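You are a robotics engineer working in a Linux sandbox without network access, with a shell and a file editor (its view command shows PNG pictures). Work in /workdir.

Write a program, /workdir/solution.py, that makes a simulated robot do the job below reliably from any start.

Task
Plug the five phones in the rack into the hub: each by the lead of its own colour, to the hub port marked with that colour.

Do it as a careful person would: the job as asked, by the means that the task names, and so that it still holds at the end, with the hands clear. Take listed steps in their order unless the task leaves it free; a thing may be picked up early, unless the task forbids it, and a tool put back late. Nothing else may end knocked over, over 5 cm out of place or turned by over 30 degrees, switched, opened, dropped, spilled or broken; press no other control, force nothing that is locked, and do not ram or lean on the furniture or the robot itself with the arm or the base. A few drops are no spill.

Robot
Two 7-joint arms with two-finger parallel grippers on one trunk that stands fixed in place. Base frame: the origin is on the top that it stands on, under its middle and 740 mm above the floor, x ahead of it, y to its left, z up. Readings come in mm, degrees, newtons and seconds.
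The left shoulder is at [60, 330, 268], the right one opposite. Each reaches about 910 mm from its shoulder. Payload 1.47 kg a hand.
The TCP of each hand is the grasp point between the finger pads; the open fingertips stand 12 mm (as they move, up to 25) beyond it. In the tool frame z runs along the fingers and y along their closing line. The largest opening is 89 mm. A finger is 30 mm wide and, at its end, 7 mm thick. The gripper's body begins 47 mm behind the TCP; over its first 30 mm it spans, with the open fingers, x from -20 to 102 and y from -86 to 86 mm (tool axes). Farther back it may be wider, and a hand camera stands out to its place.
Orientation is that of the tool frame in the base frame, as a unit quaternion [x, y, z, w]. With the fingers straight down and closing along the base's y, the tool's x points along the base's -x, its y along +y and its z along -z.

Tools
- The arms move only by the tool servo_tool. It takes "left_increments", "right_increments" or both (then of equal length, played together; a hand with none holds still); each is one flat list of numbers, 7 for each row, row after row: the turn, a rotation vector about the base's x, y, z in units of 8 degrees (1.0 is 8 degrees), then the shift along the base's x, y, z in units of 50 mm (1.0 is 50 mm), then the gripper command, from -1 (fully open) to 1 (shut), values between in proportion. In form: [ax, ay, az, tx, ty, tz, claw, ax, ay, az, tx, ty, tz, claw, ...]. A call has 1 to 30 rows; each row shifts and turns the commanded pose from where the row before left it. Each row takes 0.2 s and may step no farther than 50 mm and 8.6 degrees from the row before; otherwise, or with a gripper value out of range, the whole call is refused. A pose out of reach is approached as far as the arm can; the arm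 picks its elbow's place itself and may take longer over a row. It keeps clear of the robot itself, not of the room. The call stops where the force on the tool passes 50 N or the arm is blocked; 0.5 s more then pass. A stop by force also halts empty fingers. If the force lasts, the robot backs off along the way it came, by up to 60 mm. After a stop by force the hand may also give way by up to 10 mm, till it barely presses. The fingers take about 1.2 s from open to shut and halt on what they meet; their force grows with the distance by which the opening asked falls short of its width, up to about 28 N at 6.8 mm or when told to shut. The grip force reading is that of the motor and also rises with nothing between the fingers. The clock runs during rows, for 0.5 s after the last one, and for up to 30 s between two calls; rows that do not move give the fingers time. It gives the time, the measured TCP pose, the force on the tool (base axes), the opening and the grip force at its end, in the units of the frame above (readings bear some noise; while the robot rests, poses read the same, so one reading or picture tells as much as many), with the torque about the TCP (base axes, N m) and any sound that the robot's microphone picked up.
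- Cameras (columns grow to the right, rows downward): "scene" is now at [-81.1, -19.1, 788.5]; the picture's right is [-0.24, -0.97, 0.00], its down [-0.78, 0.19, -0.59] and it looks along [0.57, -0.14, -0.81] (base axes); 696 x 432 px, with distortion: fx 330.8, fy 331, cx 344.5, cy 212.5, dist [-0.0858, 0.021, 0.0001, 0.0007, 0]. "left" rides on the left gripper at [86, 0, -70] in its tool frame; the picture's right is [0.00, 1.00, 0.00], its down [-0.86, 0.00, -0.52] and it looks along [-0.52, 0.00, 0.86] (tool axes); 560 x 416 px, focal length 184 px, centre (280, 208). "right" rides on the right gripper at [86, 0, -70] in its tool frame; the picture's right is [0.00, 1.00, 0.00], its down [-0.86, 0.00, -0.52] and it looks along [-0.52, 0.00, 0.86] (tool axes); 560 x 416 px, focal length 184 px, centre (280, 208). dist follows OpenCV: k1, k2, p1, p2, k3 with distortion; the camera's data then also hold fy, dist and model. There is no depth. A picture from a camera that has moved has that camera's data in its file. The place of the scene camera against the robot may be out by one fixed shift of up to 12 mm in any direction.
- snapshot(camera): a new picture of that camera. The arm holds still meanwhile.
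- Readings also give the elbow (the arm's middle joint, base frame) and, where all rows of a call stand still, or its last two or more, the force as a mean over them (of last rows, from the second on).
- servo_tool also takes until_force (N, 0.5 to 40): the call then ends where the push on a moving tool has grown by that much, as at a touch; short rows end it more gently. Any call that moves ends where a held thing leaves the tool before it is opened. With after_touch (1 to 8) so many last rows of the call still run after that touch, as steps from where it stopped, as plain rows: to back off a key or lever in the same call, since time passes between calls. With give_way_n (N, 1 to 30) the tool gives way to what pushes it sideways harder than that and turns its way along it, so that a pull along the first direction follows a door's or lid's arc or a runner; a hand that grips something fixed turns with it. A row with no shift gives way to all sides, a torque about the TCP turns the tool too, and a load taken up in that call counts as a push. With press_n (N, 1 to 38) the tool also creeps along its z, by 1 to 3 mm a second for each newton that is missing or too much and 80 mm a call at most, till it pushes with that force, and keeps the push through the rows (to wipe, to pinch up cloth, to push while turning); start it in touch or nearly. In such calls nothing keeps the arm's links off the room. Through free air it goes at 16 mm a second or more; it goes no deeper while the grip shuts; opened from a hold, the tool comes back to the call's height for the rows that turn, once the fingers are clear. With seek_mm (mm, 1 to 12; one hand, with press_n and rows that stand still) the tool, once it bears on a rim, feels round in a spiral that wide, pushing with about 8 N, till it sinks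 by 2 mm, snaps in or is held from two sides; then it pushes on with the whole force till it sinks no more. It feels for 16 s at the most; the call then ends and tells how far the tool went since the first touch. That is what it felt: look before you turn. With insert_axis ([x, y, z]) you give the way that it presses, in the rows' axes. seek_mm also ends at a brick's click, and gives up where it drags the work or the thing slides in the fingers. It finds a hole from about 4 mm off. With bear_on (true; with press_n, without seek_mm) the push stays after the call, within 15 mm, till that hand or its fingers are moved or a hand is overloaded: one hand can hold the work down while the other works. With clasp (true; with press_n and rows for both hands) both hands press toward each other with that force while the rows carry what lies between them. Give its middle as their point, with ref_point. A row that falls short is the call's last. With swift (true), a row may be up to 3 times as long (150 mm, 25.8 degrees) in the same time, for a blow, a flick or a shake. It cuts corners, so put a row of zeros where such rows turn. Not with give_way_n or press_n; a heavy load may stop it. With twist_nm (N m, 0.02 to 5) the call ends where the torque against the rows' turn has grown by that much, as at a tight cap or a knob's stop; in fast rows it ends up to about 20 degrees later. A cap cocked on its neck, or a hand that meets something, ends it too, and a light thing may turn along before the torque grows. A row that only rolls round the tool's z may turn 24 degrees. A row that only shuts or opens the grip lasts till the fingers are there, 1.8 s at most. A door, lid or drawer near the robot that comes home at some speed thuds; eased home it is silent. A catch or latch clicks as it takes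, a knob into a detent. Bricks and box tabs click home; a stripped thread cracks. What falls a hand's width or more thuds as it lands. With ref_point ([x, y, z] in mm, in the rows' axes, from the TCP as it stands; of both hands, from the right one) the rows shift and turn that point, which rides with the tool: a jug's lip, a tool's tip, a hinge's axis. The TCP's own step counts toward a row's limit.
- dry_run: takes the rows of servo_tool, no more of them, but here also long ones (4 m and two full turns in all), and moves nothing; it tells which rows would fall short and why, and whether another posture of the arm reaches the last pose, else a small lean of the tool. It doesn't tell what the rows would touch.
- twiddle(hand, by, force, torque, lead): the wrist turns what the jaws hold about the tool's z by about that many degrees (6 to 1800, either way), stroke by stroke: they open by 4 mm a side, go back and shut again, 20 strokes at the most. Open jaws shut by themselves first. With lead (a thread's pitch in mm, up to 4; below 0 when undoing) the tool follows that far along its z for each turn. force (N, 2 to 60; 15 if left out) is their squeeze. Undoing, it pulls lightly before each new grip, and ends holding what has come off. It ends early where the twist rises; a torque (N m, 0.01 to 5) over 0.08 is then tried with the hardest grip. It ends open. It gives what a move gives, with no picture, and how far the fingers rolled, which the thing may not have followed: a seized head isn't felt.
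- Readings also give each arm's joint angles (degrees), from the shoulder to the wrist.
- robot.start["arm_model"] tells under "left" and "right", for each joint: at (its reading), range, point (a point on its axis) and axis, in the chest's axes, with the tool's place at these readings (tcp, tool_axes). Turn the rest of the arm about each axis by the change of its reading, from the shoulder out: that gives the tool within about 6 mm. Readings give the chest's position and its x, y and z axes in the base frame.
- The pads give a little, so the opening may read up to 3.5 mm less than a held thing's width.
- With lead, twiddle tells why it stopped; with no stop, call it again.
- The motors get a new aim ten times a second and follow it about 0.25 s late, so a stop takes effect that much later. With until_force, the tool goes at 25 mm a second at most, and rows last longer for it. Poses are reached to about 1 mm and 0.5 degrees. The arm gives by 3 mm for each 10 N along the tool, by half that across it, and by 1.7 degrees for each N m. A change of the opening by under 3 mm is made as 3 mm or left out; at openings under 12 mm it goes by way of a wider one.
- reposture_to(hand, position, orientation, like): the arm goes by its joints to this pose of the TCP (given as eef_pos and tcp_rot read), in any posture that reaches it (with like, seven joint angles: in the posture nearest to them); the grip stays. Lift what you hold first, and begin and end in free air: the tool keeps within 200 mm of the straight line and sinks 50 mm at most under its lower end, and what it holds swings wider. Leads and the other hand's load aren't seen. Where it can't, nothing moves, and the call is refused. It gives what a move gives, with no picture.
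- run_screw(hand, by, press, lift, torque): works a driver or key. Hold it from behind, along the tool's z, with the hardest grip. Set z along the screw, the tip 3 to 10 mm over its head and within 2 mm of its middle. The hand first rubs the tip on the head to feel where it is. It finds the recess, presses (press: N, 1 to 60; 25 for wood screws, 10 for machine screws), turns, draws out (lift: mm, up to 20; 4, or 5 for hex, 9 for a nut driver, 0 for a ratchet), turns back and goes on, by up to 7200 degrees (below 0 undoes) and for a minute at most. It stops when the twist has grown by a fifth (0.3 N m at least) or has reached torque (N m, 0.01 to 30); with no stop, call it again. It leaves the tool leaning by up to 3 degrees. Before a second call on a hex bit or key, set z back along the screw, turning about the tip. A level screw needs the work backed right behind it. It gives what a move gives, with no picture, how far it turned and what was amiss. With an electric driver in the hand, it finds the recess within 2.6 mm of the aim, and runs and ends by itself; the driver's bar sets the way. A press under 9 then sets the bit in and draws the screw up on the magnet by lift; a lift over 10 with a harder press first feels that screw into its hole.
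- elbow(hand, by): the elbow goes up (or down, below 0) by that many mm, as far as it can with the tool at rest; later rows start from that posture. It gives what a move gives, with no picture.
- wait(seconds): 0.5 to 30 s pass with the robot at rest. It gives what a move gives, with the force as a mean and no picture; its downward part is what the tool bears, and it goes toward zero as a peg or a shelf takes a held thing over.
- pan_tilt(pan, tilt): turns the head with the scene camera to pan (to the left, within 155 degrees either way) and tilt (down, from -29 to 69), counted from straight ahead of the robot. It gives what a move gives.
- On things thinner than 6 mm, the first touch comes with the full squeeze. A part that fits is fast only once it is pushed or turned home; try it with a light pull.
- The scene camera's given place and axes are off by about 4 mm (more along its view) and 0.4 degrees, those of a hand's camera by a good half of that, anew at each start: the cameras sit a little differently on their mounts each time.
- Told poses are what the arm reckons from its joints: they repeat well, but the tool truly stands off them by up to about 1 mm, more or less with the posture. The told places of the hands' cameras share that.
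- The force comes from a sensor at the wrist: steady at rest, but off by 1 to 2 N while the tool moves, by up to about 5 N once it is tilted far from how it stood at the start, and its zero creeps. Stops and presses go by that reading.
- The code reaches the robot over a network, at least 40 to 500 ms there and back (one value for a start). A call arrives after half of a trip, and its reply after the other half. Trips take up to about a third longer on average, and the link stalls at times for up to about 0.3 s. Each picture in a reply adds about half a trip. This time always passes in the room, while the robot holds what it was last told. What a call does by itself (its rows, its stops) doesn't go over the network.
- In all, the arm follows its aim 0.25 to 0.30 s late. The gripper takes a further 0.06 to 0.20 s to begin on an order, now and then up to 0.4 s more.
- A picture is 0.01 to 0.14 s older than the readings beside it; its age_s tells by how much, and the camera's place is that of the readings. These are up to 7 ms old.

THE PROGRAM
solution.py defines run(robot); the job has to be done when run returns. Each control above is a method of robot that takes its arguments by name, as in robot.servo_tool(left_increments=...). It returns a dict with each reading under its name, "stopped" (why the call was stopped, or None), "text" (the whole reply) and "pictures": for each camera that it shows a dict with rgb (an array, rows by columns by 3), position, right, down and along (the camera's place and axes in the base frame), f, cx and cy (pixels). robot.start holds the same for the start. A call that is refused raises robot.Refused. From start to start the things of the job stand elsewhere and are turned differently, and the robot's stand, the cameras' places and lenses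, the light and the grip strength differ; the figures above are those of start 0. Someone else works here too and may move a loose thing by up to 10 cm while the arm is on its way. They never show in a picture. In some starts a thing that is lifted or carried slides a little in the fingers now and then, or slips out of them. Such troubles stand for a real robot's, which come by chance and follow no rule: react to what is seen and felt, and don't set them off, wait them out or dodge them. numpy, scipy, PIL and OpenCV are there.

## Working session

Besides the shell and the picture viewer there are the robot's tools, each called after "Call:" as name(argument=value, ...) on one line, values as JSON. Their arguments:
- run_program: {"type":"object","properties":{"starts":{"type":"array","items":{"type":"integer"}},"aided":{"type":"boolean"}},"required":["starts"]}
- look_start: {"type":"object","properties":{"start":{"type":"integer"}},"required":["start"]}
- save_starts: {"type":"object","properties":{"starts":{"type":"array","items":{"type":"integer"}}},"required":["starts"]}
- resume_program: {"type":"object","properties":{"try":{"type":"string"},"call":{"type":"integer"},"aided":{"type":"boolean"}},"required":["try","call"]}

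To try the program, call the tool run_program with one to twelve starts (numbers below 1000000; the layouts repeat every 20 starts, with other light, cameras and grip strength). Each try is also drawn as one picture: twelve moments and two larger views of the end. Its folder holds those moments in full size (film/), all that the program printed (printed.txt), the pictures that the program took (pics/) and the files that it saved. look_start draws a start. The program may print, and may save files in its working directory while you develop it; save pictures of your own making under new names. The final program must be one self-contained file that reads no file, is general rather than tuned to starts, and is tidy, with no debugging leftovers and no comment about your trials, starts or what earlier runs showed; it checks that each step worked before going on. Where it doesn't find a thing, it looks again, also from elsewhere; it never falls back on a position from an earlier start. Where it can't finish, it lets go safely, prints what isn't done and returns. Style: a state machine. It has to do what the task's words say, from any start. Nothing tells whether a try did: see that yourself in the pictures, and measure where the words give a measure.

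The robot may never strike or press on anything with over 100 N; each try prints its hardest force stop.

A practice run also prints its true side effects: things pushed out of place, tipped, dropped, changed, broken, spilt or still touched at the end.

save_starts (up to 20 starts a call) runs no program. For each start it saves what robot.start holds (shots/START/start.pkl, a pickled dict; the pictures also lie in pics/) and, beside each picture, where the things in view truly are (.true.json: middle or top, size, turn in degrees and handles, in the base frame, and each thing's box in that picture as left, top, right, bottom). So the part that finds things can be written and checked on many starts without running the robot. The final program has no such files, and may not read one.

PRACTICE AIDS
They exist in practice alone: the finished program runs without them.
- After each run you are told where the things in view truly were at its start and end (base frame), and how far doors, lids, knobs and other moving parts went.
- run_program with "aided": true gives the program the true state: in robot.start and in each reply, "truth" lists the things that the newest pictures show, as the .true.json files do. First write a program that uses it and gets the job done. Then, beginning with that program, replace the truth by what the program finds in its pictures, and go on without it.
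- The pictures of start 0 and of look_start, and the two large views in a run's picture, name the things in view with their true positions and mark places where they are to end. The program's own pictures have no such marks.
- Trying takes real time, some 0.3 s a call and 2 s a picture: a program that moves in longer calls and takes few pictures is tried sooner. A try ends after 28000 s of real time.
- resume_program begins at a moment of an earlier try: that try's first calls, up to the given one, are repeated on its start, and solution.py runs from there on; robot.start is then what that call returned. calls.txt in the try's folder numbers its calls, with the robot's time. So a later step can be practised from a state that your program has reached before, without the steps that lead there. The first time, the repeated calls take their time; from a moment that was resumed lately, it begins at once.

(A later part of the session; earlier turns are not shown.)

```bash
cd /workdir; grep -n "yellow" -A2 runs/037_start64/log.txt | cut -c1-300 | sed -n 1,140p
```

```text
4:[23 48s]    leads 10 ['green', 'blue', 'purple', 'yellow', 'red']
5-[23 48s] FIND green flat r [ 461.3 -283.3  360.1] [-11 -14  15 110   4  84   3]
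6-[27 52s]    plug flat [ 297.3 -355.1    9.7] [ 4 18 -3] 0.07 true [ 301.  -354.9    9. ] [1 0 0] other [ 575.7 -347.7   10.6] [-178   -4    1]
--
12:[43 73s]   PLAN {('red', 'flat'): 'slide', ('yellow', 'flat'): 'drop', ('blue', 'small'): 'miss'}
13-[43 73s] CARRY green flat r [ 306.4 -354.2   50.7] [-14 -23  11 173   8  29 -13]
14-[43 73s]    landing [196.5 -73.3   0. ] -36.92629094346799
--
132:[394 616s] FIND yellow flat l [390.3 314.2 169.3] [  8 -23  -5 150  -2  53  20]
133-[400 626s]    plug flat [ 287.1 -203.3    3.7] [ 1  3 -2] 0.06 true [ 293.  -202.9    9. ] [1 0 0] other [ 568.9 -195.4    7. ] [-178    0   -7]
134:[400 626s] INSPECT yellow flat r [ 448.5 -131.4  310.6] [ 21  -9   5 113   1  76  26]
135-[408 638s]    plug flat [ 292.5 -202.7    8. ] [ 1 -1  1] 0.07 true [ 293.  -202.9    9. ] [1 0 0] other [ 568.9 -195.4    7. ] [-178    0   -7]
136:[408 638s] GRIP yellow flat r [ 299.3 -202.    53.4] [ 20 -17   9 168   6  29  23]
137-[415 647s]    held [ -7.9  -0.  -22.2] [ 0 -1  0] 16.0 True 0.9
138-[416 647s]    inhand [ -7.9  -0.  -22.2] [ 0 -1  0] true [ -6.9   0.3 -21.5] [-1  0  0] 16.0
139:[416 647s]   FAULT drop ('yellow', 'flat')
140:[416 647s] CARRY yellow flat r [ 299.8 -202.4   50.5] [ 20 -17   9 169   6  28  23]
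141-[416 647s]    landing [ 177.2 -294.8    0. ] -42.76612561872419
142-[421 661s]   FAULT dropped at [547.7 -19.6 223.8] [ 128.3 -187.2  223.8]
--
145:[423 664s] RECOVER yellow flat r [547.5 -19.4 223.5] [ 20  19  22  97 -26  64  88]
146:[425 666s] RESURVEY yellow flat r [547.5 -19.4 223.5] [ 20  19  22  97 -26  64  88]
147-[435 681s]    rack resurveyed [374.4 127.1] 15.22
148:[435 681s] FIND yellow flat r [387.  149.4 171.8] [ 40  25  18  95  -8  62 121]
149-[439 685s]    plug flat [533.8 103.1  15.8] [ 5 -4 -1] 0.08 true [526.4 104.2  15.4] [165 -19   0] other [ 665.2 -103.3    8.3] [94 31 -4]
150:[439 685s] INSPECT yellow flat r [567.9  50.3 310.8] [ 27  38  19  51 -12  93  42]
151-[447 698s]    plug flat [534.3 103.6  14. ] [  8 -21  46] 0.07 true [526.4 104.2  15.4] [165 -19   0] other [ 665.2 -103.3    8.3] [94 31 -4]
152:[447 698s] GRIP yellow flat r [540.1 104.6 114.1] [ 28  43  20  76 -16  63  43]
153-[454 710s]    held [ -7.6   0.  -17.4] [  0 -21   0] 16.4 False 1.5
154-[455 710s]    inhand [ -7.6   0.  -17.4] [  0 -21   0] true [-14.9   1.9 -16.4] [158 -19   0] 16.4
155:[455 710s] PUT_DOWN yellow flat r [541.5 104.2  50.8] [ 29  48  19  79 -17  56  44]
156:[463 745s] FIND yellow flat r [ 308.6 -146.6  169.7] [ 17 -30  19 153  11  56 -78]
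157-[467 750s]    plug flat [ 307.8 -157.4    2.1] [116 -11  -6] 0.08 true [ 312.8 -166.7    4.9] [-69  -1   0] other [263.6  93.    5.1] [-48   2  -4]
158:[467 750s] INSPECT yellow flat r [292.1  57.3 310.8] [-13 -14  65 109  13  78  48]
159-[476 763s]    plug small [264.6  93.9   2. ] [-48   4   2] 0.06 true [260.6  98.6   4. ] [133   0   0] other [ 307.8 -157.4    2.1] [116 -11  -6]
160:[476 763s] GRIP yellow flat r [269.4  89.3  46.9] [-56 -34 119 126  44  45  80]
161-[482 770s]    held [ -8.6   0.  -20.9] [0 2 0] 12.5 False 0.9
162-[483 770s]    inhand [ -8.6   0.  -20.9] [0 2 0] true [-15.1   0.6 -21.1] [179  -2   0] 12.5
163:[483 770s] PUT_DOWN yellow flat r [269.4  88.1  45. ] [-57 -34 119 126  44  45  80]
164:[491 808s] FIND yellow flat r [ 309.3 -146.5  168.8] [ 30 -28   6 153   4  55 -72]
165-[495 814s]    plug flat [253.2 101.1  -2. ] [-30  -5   5] 0.07 true [248.7 102.4   5.4] [151  -7   0] other [ 310.1 -159.1   -4.4] [107   3  -4]
166:[495 814s] INSPECT yellow flat r [292.   57.  310.4] [ 14  -8  42 110   5  76  55]
167-[503 825s]    plug flat [256.2  98.3   4.4] [-29  -6  -1] 0.08 true [248.7 102.4   5.4] [151  -7   0] other [ 310.1 -159.1   -4.4] [107   3  -4]
168:[503 825s] GRIP yellow flat r [261.2  96.   48.7] [ 24  23  41 127 -24  38 111]
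169-[509 833s]    held [ -7.1   0.  -24.9] [ 0 -6  0] 16.0 False 0.9
170-[510 833s]    inhand [ -7.1   0.  -24.9] [ 0 -6  0] true [-15.5   0.2 -23.7] [-180   -7    0] 16.0
171:[510 833s] PUT_DOWN yellow flat r [262.1  94.7  49.1] [ 24  22  40 127 -24  38 111]
172:[518 869s] FIND yellow flat r [ 308.6 -147.2  170.6] [ 38 -28  -2 153  -1  55 -68]
173-[522 875s]    plug flat [ 310.8 -155.     1.1] [116 -16  -8] 0.08 true [ 314.4 -163.8    5.7] [-74   8   0] other [272.1  86.3   2.1] [-38  11  -1]
174:[522 875s] INSPECT yellow flat r [292.6  57.9 309.6] [ 25  -6  33 109   3  76  56]
175-[530 890s]    plug flat [ 311.1 -153.8    5.8] [106   6   4] 0.07 true [ 314.4 -163.8    5.7] [-74   8   0] other [272.1  86.3   2.1] [-38  11  -1]
176:[530 890s] GRIP yellow flat r [ 309.4 -148.3   50.8] [ 41  -9  -5 162  -2  27 -69]
177-[537 899s]    held [ -7.2   0.  -21.2] [0 2 0] 16.0 True 0.9
178-[538 899s]    inhand [ -7.2   0.  -21.2] [0 2 0] true [-17.2   0.2 -21.2] [180   4   0] 16.0
179:[538 899s] CARRY yellow flat r [ 309.7 -147.3   46.6] [ 41  -8  -6 162  -2  26 -69]
180-[538 899s]    landing [ 177.2 -294.8    0. ] -42.776969355918574
181:[543 917s] AIM yellow flat r [488.8  49.4 164.1] [ 21  24  24  98 -11  60  34]
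182-[546 919s]    inhand [ -7.2   0.  -21.2] [0 2 0] true [-17.7  -0.  -22.4] [179  -5   0] 16.0
183:[546 919s] PUSH yellow flat r [482.9  49.7 108.6] [ 22  29  23 100 -12  55  34]
184-[562 940s]    probe [ 0.  -0.9] True touch [-2.2  0.1 -0.6] end [-9.2 -0.3  0.1] rest [ 2.8  0.9 -1.4] F -0.4:1 -0.8:2 -2.2:3 -2.7:7 -4.0:10 -4.5:11 -5.3:13 -6.7:12 -8.9:10 -9.0:14 -9.2:18
185:[562 940s] RELEASE yellow flat r [455.4  40.9 108.8] [ 22  25  23 107 -10  53  35]
186:[567 945s]    seated? yellow flat True [ 0.5 -0.3  0. ] 0.13 true [-9.  -0.9 -0.2] [180  -2   0]
187:[567 945s] FIND yellow small r [387.7  23.1 170.1] [ 21   6  26 120  -4  54  35]
188-[571 949s]    plug small [ 625.  -104.8    8.9] [126   6  -5] 0.09 true [ 628.8 -111.8    7.2] [-57  20   0] other None
189:[571 949s] INSPECT yellow small r [603.  -40.8 210.2] [17 31 15 79 -8 72 33]
190-[579 961s]    plug small [ 625.9 -106.6    5.6] [123  19   3] 0.08 true [ 628.8 -111.8    7.2] [-57  20   0] other None
191:[579 961s] GRIP yellow small r [ 623.3 -100.6   49.8] [  1  42  27  92 -23  52 -87]
192-[587 972s]    held [ -9.2   0.  -19.5] [0 2 0] 12.5 True 0.9
193-[588 972s]    inhand [ -9.2   0.  -19.5] [0 2 0] true [-15.2   0.5 -20.7] [-180    2    0] 12.5
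194:[588 972s] CARRY yellow small r [ 625.1 -105.8   48.8] [  0  42  26  92 -22  51 -88]
195:[590 982s] AIM yellow small r [549.9  85.   69.3] [33 45  9 78 -6 59 28]
196-[592 983s]    socket (0.0, 2.0)
197-[593 983s]    inhand [ -9.2   0.  -19.5] [0 2 0] true [-15.1  -0.7 -20.3] [-179   -1    0] 12.5
198:[593 983s] PUSH yellow small r [553.6  84.9  67.9] [34 46  9 77 -7 59 28]
199-[607 1001s]    probe [ 0.3 -0.7] True touch [-1.8 -0.6  1. ] end [-8.2 -0.7  1.5] rest [ 2.2  1.4 -1.3] F 0.5:0 -1.0:2 -1.8:4 -2.5:6 -3.8:7 -4.1:10 -5.0:12 -8.0:9 -8.0:12 -8.2:15
200:[607 1001s] RELEASE yellow small r [528.6  77.1  68.9] [33 41 10 85 -6 56 29]
201:[612 1006s]    seated? yellow small True [ 0.8 -0.7  0. ] 0.09 true [-6.6 -1.6  0. ] [180   0   0]
202-[612 1006s] FIND red flat r [459.2  58.4 169.8] [ 34  20  12 102  -4  59  32]
203-[616 1010s]    plug flat [ 564.6 -309.6    8.5] [-178   -3    1] 0.05 true [ 565.  -310.1    9. ] [-179    0    0] other [ 284.  -317.4    5.6] [ 3 16 -3]
--
242:[782 1220s]    seated? yellow flat True [-0.6 -1.8  0. ] 0.16 true [-9.7  0.2  0. ] [-179    0    0]
243:[782 1220s]    seated? yellow small True [-0.9 -2.   0. ] 0.08 true [-7.6 -1.3 -0.1] [180  -2   0]
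244-[782 1220s]    seated? red small True [-1.3 -1.6  0. ] 0.06 true [-0.5 -0.5 -0.2] [ 0 -3  0]
245-[785 1226s]    seated? green small True [0.3 0.1 0. ] 0.13 true [ 0.7 -0.4 -0.1] [ 3 -1  0]
```

```bash
cd /workdir; sed -n '1,147p' runs/037_start67/log.txt | cut -c1-230 | grep -v inhand; sed -n '218,300p' runs/037_start67/log.txt | cut -c1-260
```

```text
[0 0s] SURVEY  l [316.9 -44.5 386.7] [  53   -4    2   95    0   89 -125]
[10 20s]    rack [356.6  26.8   0. ] [-2  0  0] -1.89 [85.4  1.  68.8] [357.0, 27.0, 86.0]
[21 46s]    rack [357.2  27.2   0. ] [-2  0  0] -2.36 [84.8 -2.2 67.9] [357.0, 27.0, 86.0]
[23 52s]    leads 10 ['green', 'blue', 'purple', 'yellow', 'red']
[23 52s] FIND green flat r [ 496.7 -336.   361.1] [  0  -7   0 103   0  85  -1]
[27 57s]    plug flat [ 323.  -447.2   11.4] [ 0 15 -3] 0.05 true [ 326.  -449.2    9. ] [-2  0  0] other [ 600.2 -457.4   12.4] [178  -2   1]
[27 57s] INSPECT green flat r [ 481.1 -381.5  309.1] [ -3 -11  -4 115  -1  76  -6]
[36 71s]    plug flat [ 325.4 -449.1    8.9] [-2 -1 -1] 0.06 true [ 326.  -449.2    9. ] [-2  0  0] other [ 600.2 -457.4   12.4] [178  -2   1]
[36 71s] GRIP green flat r [ 331.9 -448.8   53.3] [-11 -12 -14 163  -6  29 -17]
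[42 81s]    held [ -7.7   0.  -22.5] [ 0 -1  0] 16.0 True 0.9
[43 81s]   PLAN {('blue', 'small'): 'drop', ('green', 'flat'): 'drop', ('yellow', 'flat'): 'miss'}
[43 81s]   FAULT drop ('green', 'flat')
[43 81s] CARRY green flat r [ 332.6 -450.1   51.1] [-12 -12 -13 164  -7  28 -17]
[43 81s]    landing [196.5 -73.3   0. ] -54.36151963858883
[48 99s] AIM green flat r [450.6 127.7 165.6] [ 13  38  50  88 -31  68  70]
[51 102s] PUSH green flat r [444.8 127.7 109.5] [ 14  41  47  93 -34  60  72]
[69 130s]    probe [ 0.4 -0.5] True touch [-2.4  0.1 -0.6] end [-10.4   0.1  -0.4] rest [ 1.4 -0.1 -2.8] F -0.7:0 -1.3:2 -2.4:4 -2.9:5 -3.4:6 -4.6:9 -5.3:9 -5.8:11 -6.5:12 -8.4:12 -10.1:11 -10.3:14 -10.4:17
[69 130s] RELEASE green flat r [415.  129.2 110. ] [ 14  38  47  98 -33  59  75]
[74 135s]    seated? green flat True [-0.7 -0.2  0. ] 0.07 true [-0.   0.6  0.1] [0 1 0]
[74 135s] FIND green small r [345.8 131.5 169.6] [ 11  27  55 104 -25  62  78]
[78 140s]    plug small [568.  -40.2   4.1] [109  -5   6] 0.05 true [568.9 -40.7   4. ] [108   0   0] other None
[78 140s] INSPECT green small r [530.4  16.7 209.9] [ -3  32  52  89 -26  72  53]
[86 153s]    plug small [569.5 -40.5   3.7] [108   0  -1] 0.08 true [568.9 -40.7   4. ] [108   0   0] other None
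[86 153s] GRIP green small r [568.4 -34.   48.4] [-14  54  57  95 -50  61 -49]
[94 164s]    held [ -8.5  -0.  -21.3] [0 0 0] 12.5 True 0.9
[95 164s] CARRY green small r [566.  -32.4  45.5] [-14  54  58  96 -52  60 -48]
[97 174s] AIM green small r [513.8  20.4  70.4] [  1  40  44 101 -33  53  61]
[99 175s]    socket (np.float64(1.25), 0.7)
[100 175s] PUSH green small r [519.3  20.7  70.4] [  1  41  43  99 -33  55  60]
[115 196s]    probe [-0.6 -1. ] True touch [-1.4 -0.4 -0.8] end [-6.9 -1.   0.2] rest [ 1.3  0.1 -0.9] F 0.3:1 -1.4:3 -1.6:4 -2.1:6 -2.9:8 -4.6:8 -6.5:8 -6.7:9 -6.9:12 -6.9:16
[115 196s] RELEASE green small r [492.4  22.2  69.9] [  0  37  44 105 -32  51  62]
[120 201s]    seated? green small True [ 0.6 -0.   0. ] 0.05 true [-0.2  0.9 -0.1] [ 0 -2  0]
[120 201s] FIND blue flat r [421.4  24.8 170.5] [ -8  17  56 114 -17  57  59]
[124 206s]    plug flat [ 591.4 -344.7    8.1] [177   4   3] 0.04 true [ 592.  -342.8    9. ] [178   0   0] other [ 316.4 -332.8   14.8] [-2 11 -5]
[124 206s] INSPECT blue flat r [ 472.3 -267.9  309.7] [-30 -15  34 116   8  76   1]
[132 222s]    plug flat [ 592.8 -342.9    9.9] [179  -1  -2] 0.06 true [ 592.  -342.8    9. ] [178   0   0] other [ 316.4 -332.8   14.8] [-2 11 -5]
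[132 222s] GRIP blue flat r [ 586.9 -343.3   54.1] [ -33   30   34  114  -24   44 -163]
[138 231s]    held [ -8.4   0.  -22.8] [ 0 -1  0] 16.0 True 0.9
[139 231s] CARRY blue flat r [ 584.9 -342.7   50. ] [ -33   30   33  114  -24   43 -163]
[139 231s]    landing [196.5 177.3   0. ] 49.63848036141117
[144 250s] AIM blue flat r [447.4  23.1 165.3] [  5  18  40 110 -14  57  55]
[147 252s] PUSH blue flat r [441.   24.5 110.9] [  6  22  40 115 -20  49  59]
[161 272s]    probe [-0.2 -0.2] True touch [-2.7  0.1 -0.4] end [-10.   -0.2  -0.5] rest [ 1.2 -0.2  0.5] F 0.7:0 -1.3:1 -2.3:2 -2.7:4 -4.0:6 -5.2:6 -5.2:9 -8.1:8 -9.9:8 -10.0:11 -10.0:14 -10.0:16
[161 272s] RELEASE blue flat r [411.6  25.1 110.4] [  7  18  40 120 -17  47  60]
[166 277s]    seated? blue flat True [-0.  -0.8  0. ] 0.09 true [0.3 0.5 0.1] [0 1 0]
[166 277s] FIND blue small r [342.1  27.  169.8] [  6   1  46 126  -2  53  55]
[171 286s]    plug small [579.2 184.1   1.8] [-113    4   -6] 0.06 true [579.6 183.8   4.1] [-114    1    0] other None
[171 286s] INSPECT blue small l [539.9 127.4 210.1] [ 70  16 -52 107  14  64  13]
[179 300s]    plug small [579.5 183.5   4.3] [-114    3    1] 0.06 true [579.6 183.8   4.1] [-114    1    0] other None
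[179 300s] GRIP blue small l [576.3 178.2  48.8] [  42   30  -27  111   20   43 -111]
[186 311s]    held [ -8.6  -0.  -21. ] [0 2 0] 12.5 True 0.9
[187 311s]   FAULT drop ('blue', 'small')
[187 311s] CARRY blue small l [576.5 176.3  45.4] [  41   30  -26  112   19   42 -111]
[189 320s]   FAULT dropped at [514.9  65.2 103.9] [156.   44.4 103.9]
[191 323s]   PRINT Setback in CARRY: the left arm was held up
[191 323s] RECOVER blue small l [514.8  65.3 103.8] [ 72  29 -47 110  27  54   9]
[194 327s] RESURVEY blue small l [514.9  64.9 170. ] [ 78  22 -53 109  20  59  14]
[205 348s]    rack resurveyed [356.8  27. ] -2.38
[205 348s] FIND blue small r [372.8  44.3 170.4] [ 22   8  29 118  -5  55 131]
[209 354s]    plug small [523.5  93.5   5.6] [-32  -3  -2] 0.09 true [524.9  94.1   6.4] [-33   6   0] other None
[209 354s] INSPECT blue small r [494.7 136.  209.2] [ 26  39  32  71 -20  76  58]
[218 373s]    plug small [523.9  92.9   7.2] [-31   6 -17] 0.10 true [524.9  94.1   6.4] [-33   6   0] other None
[218 373s] GRIP blue small l [527.7  89.7  50.2] [ 157  -42 -124  112  -45   52   26]
[223 381s]   STOP stopped in row 1 (left hand): the held thing left the tool; the commanded pose is now the measured one
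[224 383s]    held [ -8.   -0.  -20.8] [0 2 0] 12.9 True 0.9
[225 383s] CARRY blue small l [529.5  88.7  46.8] [ 157  -43 -124  112  -46   52   26]
[226 386s]   STOP stopped in row 9 (left hand): the held thing left the tool; the commanded pose is now the measured one
[226 386s]   PRINT Setback in CARRY: the left arm was held up
[226 386s] RECOVER blue small l [544.  120.4 100.6] [ 150  -36 -120  111  -37   55   36]
[228 388s] PUT_DOWN blue small l [553.6 118.3  99.9] [ 152  -37 -121  109  -38   56   35]
[228 388s]    landing [244.5 125.8   0. ] 31.61775798795416
[229 395s]   HEARD pop, pop
[233 404s] RESURVEY blue small l [607.5 143.4 169.3] [ 146  -52 -103   92  -52   79  -83]
[244 428s]    rack resurveyed [357.   27.3] -2.44
[244 428s] FIND blue small r [373.9  44.6 169.5] [ 20   8  32 118  -6  55 132]
[249 438s]    plug small [610.5 149.7   8.9] [-106    0   -3] 0.06 true [611.1 149.6   9.9] [-105   -2    0] other None
[249 438s] INSPECT blue small l [585.5  73.  210.9] [ 60  30 -44  89  22  70  12]
[258 453s]    plug small [610.3 150.1   9. ] [-106    0  -21] 0.05 true [611.1 149.6   9.9] [-105   -2    0] other None
[258 453s] GRIP blue small l [608.1 144.6  53.7] [ 39  36 -24 101  18  47 -98]
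[265 463s]    held [ -8.2   0.  -24. ] [0 0 0] 13.7 False 0.9
[266 463s] PUT_DOWN blue small l [612.6 140.7  50.6] [ 38  36 -22 100  17  47 -98]
[266 463s]    landing [196.5 177.3   0. ] 49.557925996393266
[271 480s] FIND blue small l [562.  195.6 170. ] [  25   13  -11  111    3   56 -162]
[275 487s]    plug small [567.  196.6   4.2] [-133    3    9] 0.06 true [566.7 197.4   4.1] [-132    2    0] other None
[275 487s] INSPECT blue small l [540.4 124.6 210.6] [ 44  12 -22 106   5  63  20]
[284 502s]    plug small [566.9 197.    3.4] [-132    4    2] 0.06 true [566.7 197.4   4.1] [-132    2    0] other None
[284 502s] GRIP blue small l [564.  192.3  47.5] [  21   25   -6  116    4   39 -120]
[290 511s]    held [ -8.1   0.  -21. ] [0 2 0] 12.5 True 0.9
[291 511s] CARRY blue small l [561.4 191.8  46.5] [  21   25   -6  117    4   39 -120]
[293 523s] AIM blue small l [516.6 109.5  69.3] [ 47  23 -22 117  13  45  14]
[295 524s]    socket (np.float64(-0.25), 0.7)
[296 524s] PUSH blue small l [522.9 108.1  70.5] [ 46  24 -22 115  13  46  13]
[309 542s]    probe [-0.4 -0.7] True touch [-2.4 -0.2 -0.6] end [-8.1  0.8  0.8] rest [ 1.5 -0.  -1.2] F 0.2:-0 -1.2:2 -2.4:3 -2.8:6 -3.8:8 -4.9:8 -7.7:5 -8.1:9 -8.3:12 -8.4:14 -8.1:18
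[309 542s] RELEASE blue small l [494.6 109.8  69.7] [ 48  19 -22 122  11  42  16]
[314 547s]    seated? blue small True [-1.1  0.2  0. ] 0.08 true [-0.7  1.1 -0.1] [ 0 -1  0]
[314 547s] FIND purple flat l [424.9 112.5 169.8] [ 51  -5 -20 132  -2  52  30]
[319 556s]    plug flat [ 323.8 -371.8   10.7] [-1 15 -3] 0.06 true [ 327.  -373.2    9. ] [-2  0  0] other [ 602.1 -382.2   10. ] [178   0   5]
[319 556s] INSPECT purple flat r [ 481.9 -307.   310.3] [ 23 -12 -18 115  -4  76   6]
[328 570s]    plug flat [ 326.8 -373.1    9.6] [-2  0  0] 0.05 true [ 327.  -373.2    9. ] [-2  0  0] other [ 602.1 -382.2   10. ] [178   0   5]
[328 570s] GRIP purple flat r [ 333.2 -374.6   54.1] [ 15 -18 -28 167 -17  30   5]
[334 580s]    held [ -8.1   0.  -22. ] [0 0 0] 16.0 True 0.9
[335 580s] CARRY purple flat r [ 334.2 -373.1   50.4] [ 15 -17 -28 167 -17  29   5]
[335 580s]    landing [196.5 229.3   0. ] 49.557925996393266
[340 599s] AIM purple flat r [449.5  75.1 164.8] [ 50  21  -4 100   2  59  47]
[343 601s] PUSH purple flat r [443.2  76.2 110.7] [ 50  24  -4 105   2  51  48]
[358 621s]    probe [ 0.1 -0.1] True touch [-2.3 -0.4 -0.2] end [-10.3  -0.1   0.2] rest [ 3.8  1.4 -1.2] F -0.0:0 -1.9:1 -2.3:3 -3.1:5 -3.5:6 -4.8:8 -7.4:7 -9.5:5 -10.0:9 -9.9:10 -10.2:14 -10.3:16
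[358 621s] RELEASE purple flat r [413.7  76.7 110. ] [ 54  21  -5 110   3  49  50]
[363 627s]    seated? purple flat True [-0.3 -0.8  0. ] 0.06 true [ 0.4 -0.4  0. ] [0 0 0]
[363 627s] FIND purple small r [343.2  80.3 170.5] [ 58   9  -2 116   1  55  57]
[368 636s]    plug small [580.6 233.    2. ] [-105    3   -7] 0.07 true [582.2 232.6   5.5] [-104    8    0] other None
[368 636s] INSPECT purple small l [543.1 177.8 210.4] [ 54  10 -39 110   7  62  12]
[377 650s]    plug small [581.4 232.4   4.8] [-105    9    2] 0.06 true [582.2 232.6   5.5] [-104    8    0] other None
[377 650s] GRIP purple small l [580.1 226.7  49.6] [  33   28  -24  114   17   42 -104]
[386 663s]    held [ -8.1  -0.  -21.6] [0 2 0] 12.5 True 0.9
[387 663s] CARRY purple small l [580.3 226.7  46.8] [  32   28  -22  114   16   41 -105]
[389 674s] AIM purple small l [521.7 196.1  71.5] [ 56  22 -41 123  21  44  -1]
[391 676s]    socket (np.float64(-0.25), 0.7)
[392 676s] PUSH purple small l [526.8 195.9  69.9] [ 55  23 -40 121  22  45  -3]
[405 697s]    probe [ 0.4 -0.1] True touch [-2.5  0.3 -0.6] end [-9.5  0.9  0.3] rest [ 2.3 -0.7 -0.4] F 0.3:-0 -1.7:1 -2.5:3 -3.4:6 -4.1:8 -4.7:9 -5.2:11 -5.9:14 -9.0:11 -9.3:14 -9.5:18
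[405 697s] RELEASE purple small l [497.5 198.   70.1] [ 60  18 -44 128  20  42   0]
[410 702s]    seated? purple small True [-2.1  0.1  0. ] 0.06 true [-1.4  1.1 -0.1] [ 0 -1  0]
[410 702s] FIND yellow flat l [429.  200.3 170.3] [ 66 -16 -45 138 -14  53  28]
[415 710s]    plug flat [ 319.7 -295.8    6.6] [-1 10 -3] 0.06 true [ 327. -296.    9.] [0 0 0] other [ 601.1 -306.6    5. ] [178   1   0]
[415 710s] INSPECT yellow flat r [ 481.9 -230.5  309.5] [ 53 -12 -36 113  -7  76  19]
[423 724s]    plug flat [ 326.2 -296.7    9.5] [-1  0  0] 0.05 true [ 327. -296.    9.] [0 0 0] other [ 601.1 -306.6    5. ] [178   1   0]
[423 724s] GRIP yellow flat r [ 331.5 -297.2   54.7] [ 44 -22 -44 167 -29  33  28]
[429 734s]    held [ -7.1  -0.  -21.4] [ 0 -1  0] 16.0 True 0.9
[430 734s] CARRY yellow flat r [ 333.8 -295.7   50.4] [ 45 -20 -44 167 -28  31  27]
[430 734s]    landing [ 235.3 -242.5    0. ] -40.442074003606734
[435 750s] AIM yellow flat r [441.1 -80.9 163.8] [ 48   2 -15 126   1  53  35]
[642 1104s]    seated? green small False [0. 0. 0.] 1.00 true [154.3 239.6 -44. ] [-102    0    0]
[644 1106s]    seated? green small False [0. 0. 0.] 1.00 true [154.3 239.6 -44. ] [-102    0    0]
[646 1108s]    seated? green small False [0. 0. 0.] 1.00 true [154.3 239.6 -44. ] [-102    0    0]
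[648 1110s]    seated? green small False [0. 0. 0.] 1.00 true [154.3 239.6 -44. ] [-102    0    0]
[648 1110s] FIND green small l [418.4 -26.5 170.1] [ 66  11 -23 114   5  56  39]
[653 1120s]    plug small [647.1 255.4   3.7] [-106   -9    0] 0.10 true [646.2 255.6   5. ] [-104    0    0] other None
[653 1120s] INSPECT green small r [522.1  89.4 210.8] [38 32  5 76 -3 72 43]
[656 1134s]   PRINT Setback in INSPECT: the left arm was held up
[656 1134s] RECOVER green small l [638.6 313.4 189.6] [  52   83 -108   88   84  109  175]
[658 1136s] RESURVEY green small l [638.6 313.3 189.7] [  52   83 -108   88   84  109  175]
[670 1166s]    rack resurveyed [355.8  27.3] -2.43
[670 1166s] FIND green small r [372.6  44.7 170.2] [ 40   7  10 118  -2  55 129]
[675 1175s]    plug small [645.5 254.8   4.1] [-108   -2    9] 0.06 true [646.2 255.6   5. ] [-104    0    0] other None
[675 1175s] INSPECT green small l [626.7 185.4 210.7] [ 4 23 13 90 -5 68 18]
[677 1185s]   PRINT Setback in INSPECT: the left arm was held up
[677 1185s] RECOVER green small l [691.  261.7 176.7] [  46   84 -107   71   89  108  175]
[679 1187s] RESURVEY green small l [690.8 261.6 176.4] [  46   84 -107   71   89  108  175]
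[691 1216s]    rack resurveyed [355.8  27.1] -2.37
[691 1216s] FIND green small r [372.9  45.4 169.3] [ 64   8 -14 118   2  55 127]
[696 1226s]    plug small [645.7 254.8   5. ] [-107   -2    9] 0.06 true [646.2 255.6   5. ] [-104    0    0] other None
[696 1226s] INSPECT green small l [624.6 185.1 209.9] [ 4 23 13 90 -6 68 18]
[698 1235s]   PRINT Setback in INSPECT: the left arm was held up
[698 1235s] RECOVER green small l [691.4 263.3 179.3] [  47   81 -104   71   86  106  176]
[700 1237s] RESURVEY green small l [691.3 263.1 179.2] [  47   81 -104   71   86  106  176]
[712 1266s]    rack resurveyed [355.7  27.3] -2.34
[712 1266s] FIND green small r [374.1  43.9 169.3] [100  11 -52 118  11  55 120]
[717 1275s]    plug small [645.8 255.6   3.6] [-107   -3   11] 0.07 true [646.2 255.6   5. ] [-104    0    0] other None
[717 1275s] INSPECT green small l [626.2 186.4 210.2] [ 4 23 13 90 -5 67 18]
[719 1284s]   PRINT Setback in INSPECT: the left arm was held up
[719 1284s] RECOVER green small l [690.  261.1 176.2] [  47   83 -106   72   89  107  175]
[721 1286s] RESURVEY green small l [689.8 260.9 176.2] [  47   83 -106   72   89  107  175]
[733 1315s]    rack resurveyed [356.   27.5] -2.35
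[733 1315s] FIND green small r [373.9  44.7 169.6] [ 165  -19 -110  117  -22   58  144]
[738 1324s]    plug small [646.3 254.8   6.2] [-107   -2    9] 0.06 true [646.2 255.6   5. ] [-104    0    0] other None
[738 1324s] INSPECT green small l [626.  185.4 209.3] [ 4 23 13 90 -6 67 18]
[740 1334s]   PRINT Setback in INSPECT: the left arm was held up
[740 1334s] RECOVER green small l [689.7 263.2 178.1] [  47   82 -105   71   87  107  175]
[742 1336s] RESURVEY green small l [689.7 263.3 178.2] [  47   82 -105   71   87  107  175]
[754 1364s]    rack resurveyed [356.3  26.9] -2.13
[754 1364s] FIND green small r [374.7  44.4 169.6] [ 163  -21 -107  117  -24   58  146]
[759 1373s]    plug small [645.6 254.8   5.4] [-108   -4   10] 0.06 true [646.2 255.6   5. ] [-104    0    0] other None
[759 1373s] INSPECT green small l [627.  185.7 211.3] [ 4 24 13 89 -6 68 18]
[761 1381s]   PRINT Setback in INSPECT: the left arm was held up
[761 1381s] RECOVER green small l [689.8 261.7 176.9] [  46   85 -110   71   92  110  175]
[763 1383s] RESURVEY green small l [689.8 261.7 176.9] [  46   85 -110   71   92  110  175]
[775 1410s]    rack resurveyed [356.  27.] -2.31
[775 1410s] FIND green small r [373.4  45.5 170.2] [ 162  -23 -105  117  -27   60  148]
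[780 1419s]    plug small [645.6 254.8   4.4] [-107   -3    9] 0.06 true [646.2 255.6   5. ] [-104    0    0] other None
[780 1419s] INSPECT green small l [626.1 184.1 211.1] [ 4 24 13 89 -6 68 18]
[782 1427s]   PRINT Setback in INSPECT: the left arm was held up
[782 1427s] RECOVER green small l [690.  263.8 177.4] [  46   84 -107   72   89  108  176]
[784 1430s] RESURVEY green small l [690.  263.9 177.3] [  46   84 -107   72   89  108  176]
[796 1457s]    rack resurveyed [355.6  27.1] -2.30
[796 1457s] FIND green small r [373.6  44.6 170.3] [ 160  -27 -102  117  -30   61  150]
[801 1467s]    plug small [646.1 254.6   5.6] [-107   -2    9] 0.06 true [646.2 255.6   5. ] [-104    0    0] other None
[801 1467s] INSPECT green small l [626.1 186.  210.3] [ 4 23 13 90 -5 68 18]
[803 1475s]   PRINT Setback in INSPECT: the left arm was held up
[803 1475s] RECOVER green small l [689.9 261.7 177.6] [  47   80 -103   72   84  105  175]
[805 1478s] RESURVEY green small l [689.9 261.7 177.6] [  47   80 -103   72   84  105  175]
[817 1504s]    rack resurveyed [356.   27.2] -2.53
[817 1504s] FIND green small r [373.5  44.8 169.5] [ 159  -30 -100  116  -34   63  153]
[822 1515s]    plug small [645.8 254.8   3.8] [-107   -1    9] 0.06 true [646.2 255.6   5. ] [-104    0    0] other None
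[822 1515s] INSPECT green small l [625.7 184.5 210. ] [ 4 23 13 90 -5 68 18]
[824 1524s]   PRINT Setback in INSPECT: the left arm was held up
[824 1524s] RECOVER green small l [690.  262.8 179.3] [  46   83 -107   71   89  108  175]
[826 1527s] REVIEW  l [690.  262.9 179.4] [  46   83 -107   71   89  108  175]
[830 1540s]    rack MOVED? True [356.   27.2] -2.53
[830 1540s]    seated? yellow flat True [ 1.5 -0.3  0. ] 0.07 true [2.1 0.7 0. ] [2 0 0]
[830 1540s]    seated? yellow small True [ 1.2 -0.6  0. ] 0.21 true [ 1.9  1.3 -0.1] [ 1 -2  0]
[830 1540s]    seated? red small True [ 1.3 -0.3  0. ] 0.04 true [2.8 1.2 0. ] [1 0 0]
[833 1547s]    rack MOVED? True [356.   27.2] -2.53
[833 1547s]    seated? blue flat True [-0.9 -1.5  0. ] 0.10 true [ 0.5 -0.4  0. ] [0 0 0]
[833 1547s]    seated? purple flat True [-1.4 -0.9  0. ] 0.07 true [ 0.2 -0.4  0. ] [0 0 0]
[833 1547s]    seated? red flat True [-0.6 -1.4  0. ] 0.08 true [1.8 0.8 0. ] [2 0 0]
[835 1550s]    rack MOVED? True [356.   27.2] -2.53
[835 1550s]    seated? green flat False [0. 0. 0.] 1.00 true None
[837 1552s]    rack MOVED? True [356.   27.2] -2.53
[837 1552s]    seated? green flat False [0. 0. 0.] 1.00 true None
[839 1554s]    rack MOVED? True [356.   27.2] -2.53
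[839 1554s]    seated? green flat False [0. 0. 0.] 1.00 true None
[841 1556s]    rack MOVED? True [356.   27.2] -2.53
[841 1556s]    seated? green flat False [0. 0. 0.] 1.00 true None
[841 1556s] RESURVEY green flat l [342.6  81.6 170.9] [ -2 -19  42 141  15  54  27]
```

View /workdir/runs/037_start67/film.png

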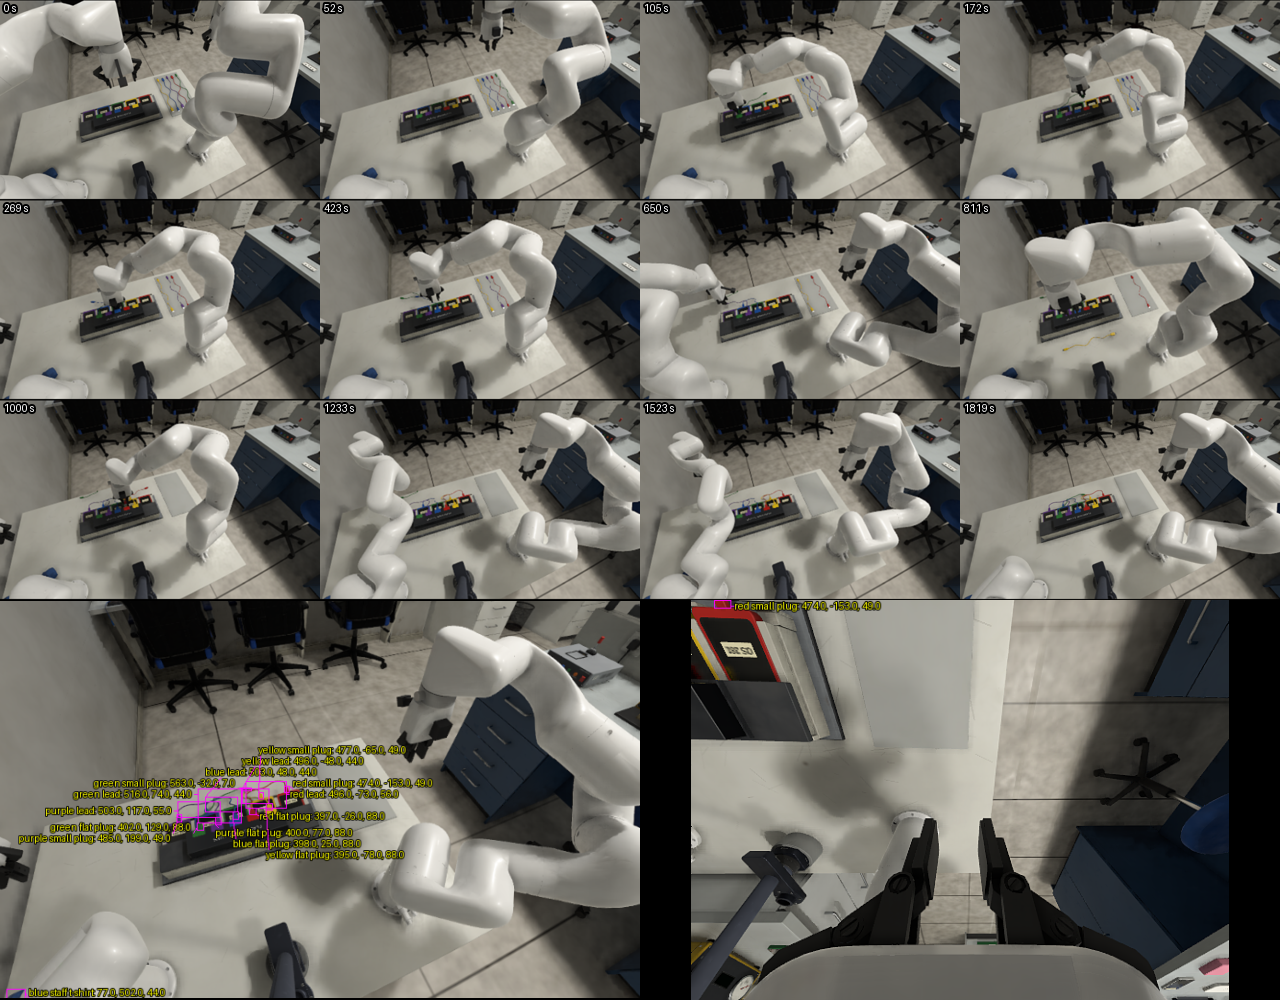

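```bash
cd /workdir; for s in 62 65 68 69; do echo == $s; grep -v "inhand\|landing\|seated?.*True\|socket (" runs/037_start$s/log.txt | grep -B7 -A2 "Setback in \(INSPECT\|GRIP\|PUT_DOWN\)" | cut -c1-210; done; grep -h HEARD runs/037*/log.txt
```

```text
== 62
[386 670s]   PRINT Setback in CARRY: the right arm was held up
[386 670s] RECOVER purple flat r [520.9 271.1 248.5] [55 42 -3 62 -1 51  8]
[388 672s] RESURVEY purple flat r [520.9 271.  248.5] [55 42 -3 62 -1 51  8]
[398 689s]    rack resurveyed [340.5 128.4] -6.48
[398 689s] FIND purple flat r [358.  144.6 170. ] [ 82  22 -28 100  12  60 131]
[403 700s]    plug small [482.8 267.1  25.1] [88  4 -2] 0.20 true [592.  338.   16.2] [-136   66    0] other [592.5 344.7   2.6] [ 79 -27   7]
[403 700s] INSPECT purple flat l [540.8 201.7 311.3] [ 51   4 -38  99   3  77  13]
[408 711s]   PRINT Setback in INSPECT: the purple plug is not where it was seen
[408 711s] RECOVER purple flat l [539.6 211.3 112.7] [ 44  15 -32 121  11  47  94]
[411 716s] RESURVEY purple flat l [539.3 211.3 169.2] [ 45  10 -33 117   6  55  97]
--
[477 858s]    plug small [ 163.6 -124.5   10.9] [ 37 -11  39] 0.18 true [202.9 142.5   6. ] [91  0  0] other [203.8 136.5   6.8] [-86 -12  50]
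[477 858s] GRIP purple flat r [ 168.3 -121.3   54.7] [108 -41 -60 172 -53  46  61]
[483 868s]    held [ -8.8  -0.  -16. ] [  0 -11   0] 8.4 False 1.5
[484 868s] PUT_DOWN purple flat r [ 170.  -119.5   47.3] [110 -38 -62 171 -54  43  62]
[492 904s] FIND purple flat r [ 178.6 -102.9  170.8] [117 -62 -48 158 -42  78  17]
[496 909s]    plug small [177.  144.3  12.2] [-109  -32   23] 0.11 true [175.  152.5   7. ] [90  0  0] other [ 180.3 -114.7   13.2] [71 -7 -7]
[496 909s] INSPECT purple flat r [214.3 106.  309.3] [120  -5 -47 107  -4  76  73]
[501 923s]   PRINT Setback in INSPECT: the right arm was held up
[501 923s] RECOVER purple flat r [155.2 201.   96.5] [  58   24   24  110  -13   48 -162]
[504 927s] RESURVEY purple flat r [155.4 200.8  96.4] [  58   24   24  110  -13   48 -162]
--
[528 969s]    plug flat [ 179.4 -115.1    8.2] [ 65   1 -46] 0.10 true [ 176.  -123.6    9. ] [-114    0    0] other [174.3 144.6   4.8] [-109  -34   23]
[528 969s] GRIP purple flat r [ 183.3 -109.2   53.1] [ 90 -25 -38 171 -29  33  15]
[534 980s]    held [ -7.8   0.  -17.7] [0 1 0] 16.8 True 1.5
[535 980s] CARRY purple flat r [ 182.9 -108.7   45.9] [ 92 -23 -39 171 -29  30  16]
[540 1000s]   PRINT Setback in CARRY: the plug slipped in the fingers
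[540 1000s] RECOVER purple flat r [436.  169.8 160.1] [ 85  43 -46  80  31  71  42]
[542 1002s] PUT_DOWN purple flat r [445.6 168.9 160. ] [ 83  44 -46  78  31  71  42]
[543 1014s]   PRINT Setback in PUT_DOWN: the plug slipped in the fingers
[543 1014s] RECOVER purple flat r [511.6 133.3 385.3] [ 73  41 -51  46  21  92  43]
[549 1039s] RESURVEY purple flat r [511.2 133.4 168.9] [ 72  45 -41  72  29  73  38]
--
[559 1055s] FIND purple flat r [358.1 144.8 170.4] [109  38 -65  99  37  68 115]
[565 1072s]    plug small [514.4 149.   13.3] [55 -4 -3] 0.11 true [567.5 129.6   6. ] [-7  0  0] other [564.7 129.8   6.8] [-27  20  -1]
[565 1072s] INSPECT purple flat l [531.1  63.3 308.7] [10 13 23 88 -6 80 33]
[575 1093s]    plug flat [514.  148.5  16.2] [36 40 28] 0.15 true [515.1 149.   17.4] [55 43  0] other [564.7 129.8   6.8] [-27  20  -1]
[575 1093s] GRIP purple flat r [519.6 151.3  60.5] [ 26  54  32  71 -29  63  24]
[581 1104s]    held [ -7.5   0.  -16. ] [ 0 18  0] 18.0 False 1.5
[582 1104s] PUT_DOWN purple flat r [514.8 149.3  54.1] [ 25  55  34  72 -30  63  25]
[583 1109s]   PRINT Setback in PUT_DOWN: the right arm was held up
[583 1109s] RECOVER purple flat r [521.1 145.8 123. ] [ 25  49  35  69 -28  69  23]
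[587 1120s] RESURVEY purple flat r [521.6 145.6 169.9] [ 26  47  33  65 -25  75  21]
== 65
[315 485s]   PRINT Setback in CARRY: the right arm was held up
[315 485s] RECOVER purple flat r [579.5 205.9 241.9] [ 65  44 -31  63  24  55  -6]
[317 488s] RESURVEY purple flat r [579.5 205.9 241.9] [ 65  44 -31  63  24  55  -6]
[327 503s]    rack resurveyed [399.9  82.4] -10.19
[327 503s] FIND purple flat r [418.9  97.6 169.5] [102  36 -65 100  36  67 111]
[333 517s]    plug flat [561.5 177.8   8.9] [-105  -16   31] 0.10 true [567.2 178.9  12.7] [-26  20   0] other [665.7 278.6   1.2] [-77  30   1]
[333 517s] INSPECT purple flat l [598.  137.  309.9] [ 49  23 -39  78  14  84  11]
[340 531s]   PRINT Setback in INSPECT: the right arm was held up
[340 531s] RECOVER purple flat r [507.9 218.6 170.1] [ 45  66  25  26 -23  90 161]
[342 533s] RESURVEY purple flat r [507.9 218.6 170.1] [ 45  66  25  26 -23  90 161]
== 68
[274 467s]    rack resurveyed [402.   89.1] -1.53
[274 467s] FIND purple flat r [419.  107.5 170.2] [ 72  23 -25  99  11  60 118]
[280 481s]    plug small [613.4 299.8   6.3] [ 64   5 -32] 0.09 true [610.4 295.7   6. ] [-139    0    0] other [556.3 310.9  15.9] [127   3   6]
[280 481s] INSPECT purple flat l [591.8 178.4 308.6] [14 15  2 85  0 80 16]
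[298 508s]    plug small [557.1 310.9  13.2] [126   9  18] 0.20 true [610.4 295.7   6. ] [-139    0    0] other [615.1 300.9   9.9] [ 66 -14 -54]
[298 508s] GRIP purple flat l [552.8 315.3 115.1] [ 15  13 -13 121   4  46 125]
[300 514s]   STOP stopped in row 12 (left hand): the force on the tool changed by as much as was asked; the commanded pose now lies on the row's line, as far along as the tool got
[300 514s]   PRINT Setback in GRIP: the left arm was held up
[300 514s] RECOVER purple flat l [555.7 313.9  72.2] [ 17  21 -14 117   0  47 131]
[303 518s] RESURVEY purple flat l [554.3 314.  169.1] [ 15   9 -14 117   3  55 126]
--
[366 662s]    plug small [268.6 133.5   8.6] [-103   18   95] 0.10 true [272.3 136.3   9. ] [-12  17   0] other [ 266.4 -127.2   10.6] [143  -5 -47]
[366 662s] GRIP purple flat r [268.3 126.4  51.4] [  22   30   45  119  -31   43 -173]
[372 673s]    held [ -7.9   0.  -19.8] [0 2 0] 7.7 False 0.9
[373 673s] PUT_DOWN purple flat r [267.2 130.   49.4] [  23   30   45  119  -32   43 -170]
[381 711s] FIND purple flat r [ 261.1 -116.   170.8] [ -1 -44  44 154  33  65 -70]
[390 723s]    plug flat [ 261.4 -126.8    5. ] [137 -45  -8] 0.16 true [266.3 134.3   8. ] [-48   0   0] other [264.4 135.7  11.8] [-34  15  -6]
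[390 723s] INSPECT purple flat r [375.2 131.4 310. ] [53 16  4 82 -1 81 56]
[395 733s]   PRINT Setback in INSPECT: the purple plug is not where it was seen
[395 733s] RECOVER purple flat r [ 319.5 -119.7  120.8] [ 62 -18 -24 153 -10  44 -91]
[398 737s] RESURVEY purple flat r [ 318.6 -120.8  170.5] [ 61 -24 -22 149 -11  54 -90]
== 69
[50 88s] RESURVEY green flat r [484.5  59.8 384. ] [ 36  37  33  44 -38 113 115]
[60 104s]    rack resurveyed [369.  120.3] -9.45
[60 104s] FIND green flat r [388.6 134.7 170.1] [ 28  25  32  98 -15  61 149]
[64 110s]    plug small [640.7  -7.2   5.8] [-112   -8   -7] 0.07 true [643.5  -0.8   7. ] [65  0  0] other [497.9   8.5   4.3] [-120   -6   -4]
[64 110s] INSPECT green flat r [503.8 130.3 309.5] [ 28  44  39  47 -26  96  56]
[80 134s]    plug flat [499.4  11.9   8.5] [-116    1  -46] 0.15 true [504.5  17.3   9. ] [60  0  0] other [642.4  -6.6   4.1] [-118   -4   28]
[80 134s] GRIP green flat r [496.8   5.  114.7] [ 18  24  22 106 -11  52 172]
[88 146s]   PRINT Setback in GRIP: the fingers missed the plug
[88 146s] RECOVER green flat r [495.7   6.   41.9] [ 18  32  21 109 -17  42 166]
[91 151s] RESURVEY green flat r [495.9   6.2 171. ] [ 16  20  24 103  -9  59 160]
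[385 668s]   HEARD thud
[49 86s]   HEARD thud
[529 876s]   HEARD thud, thud
[422 662s]   HEARD thud
[314 484s]   HEARD thud
[229 395s]   HEARD pop, pop
[261 445s]   HEARD thud
[47 84s]   HEARD thud, thud
[280 478s]   HEARD thud
[566 940s]   HEARD thud
[202 320s]   HEARD thud
[143 215s]   HEARD thud
[580 895s]   HEARD thud
```

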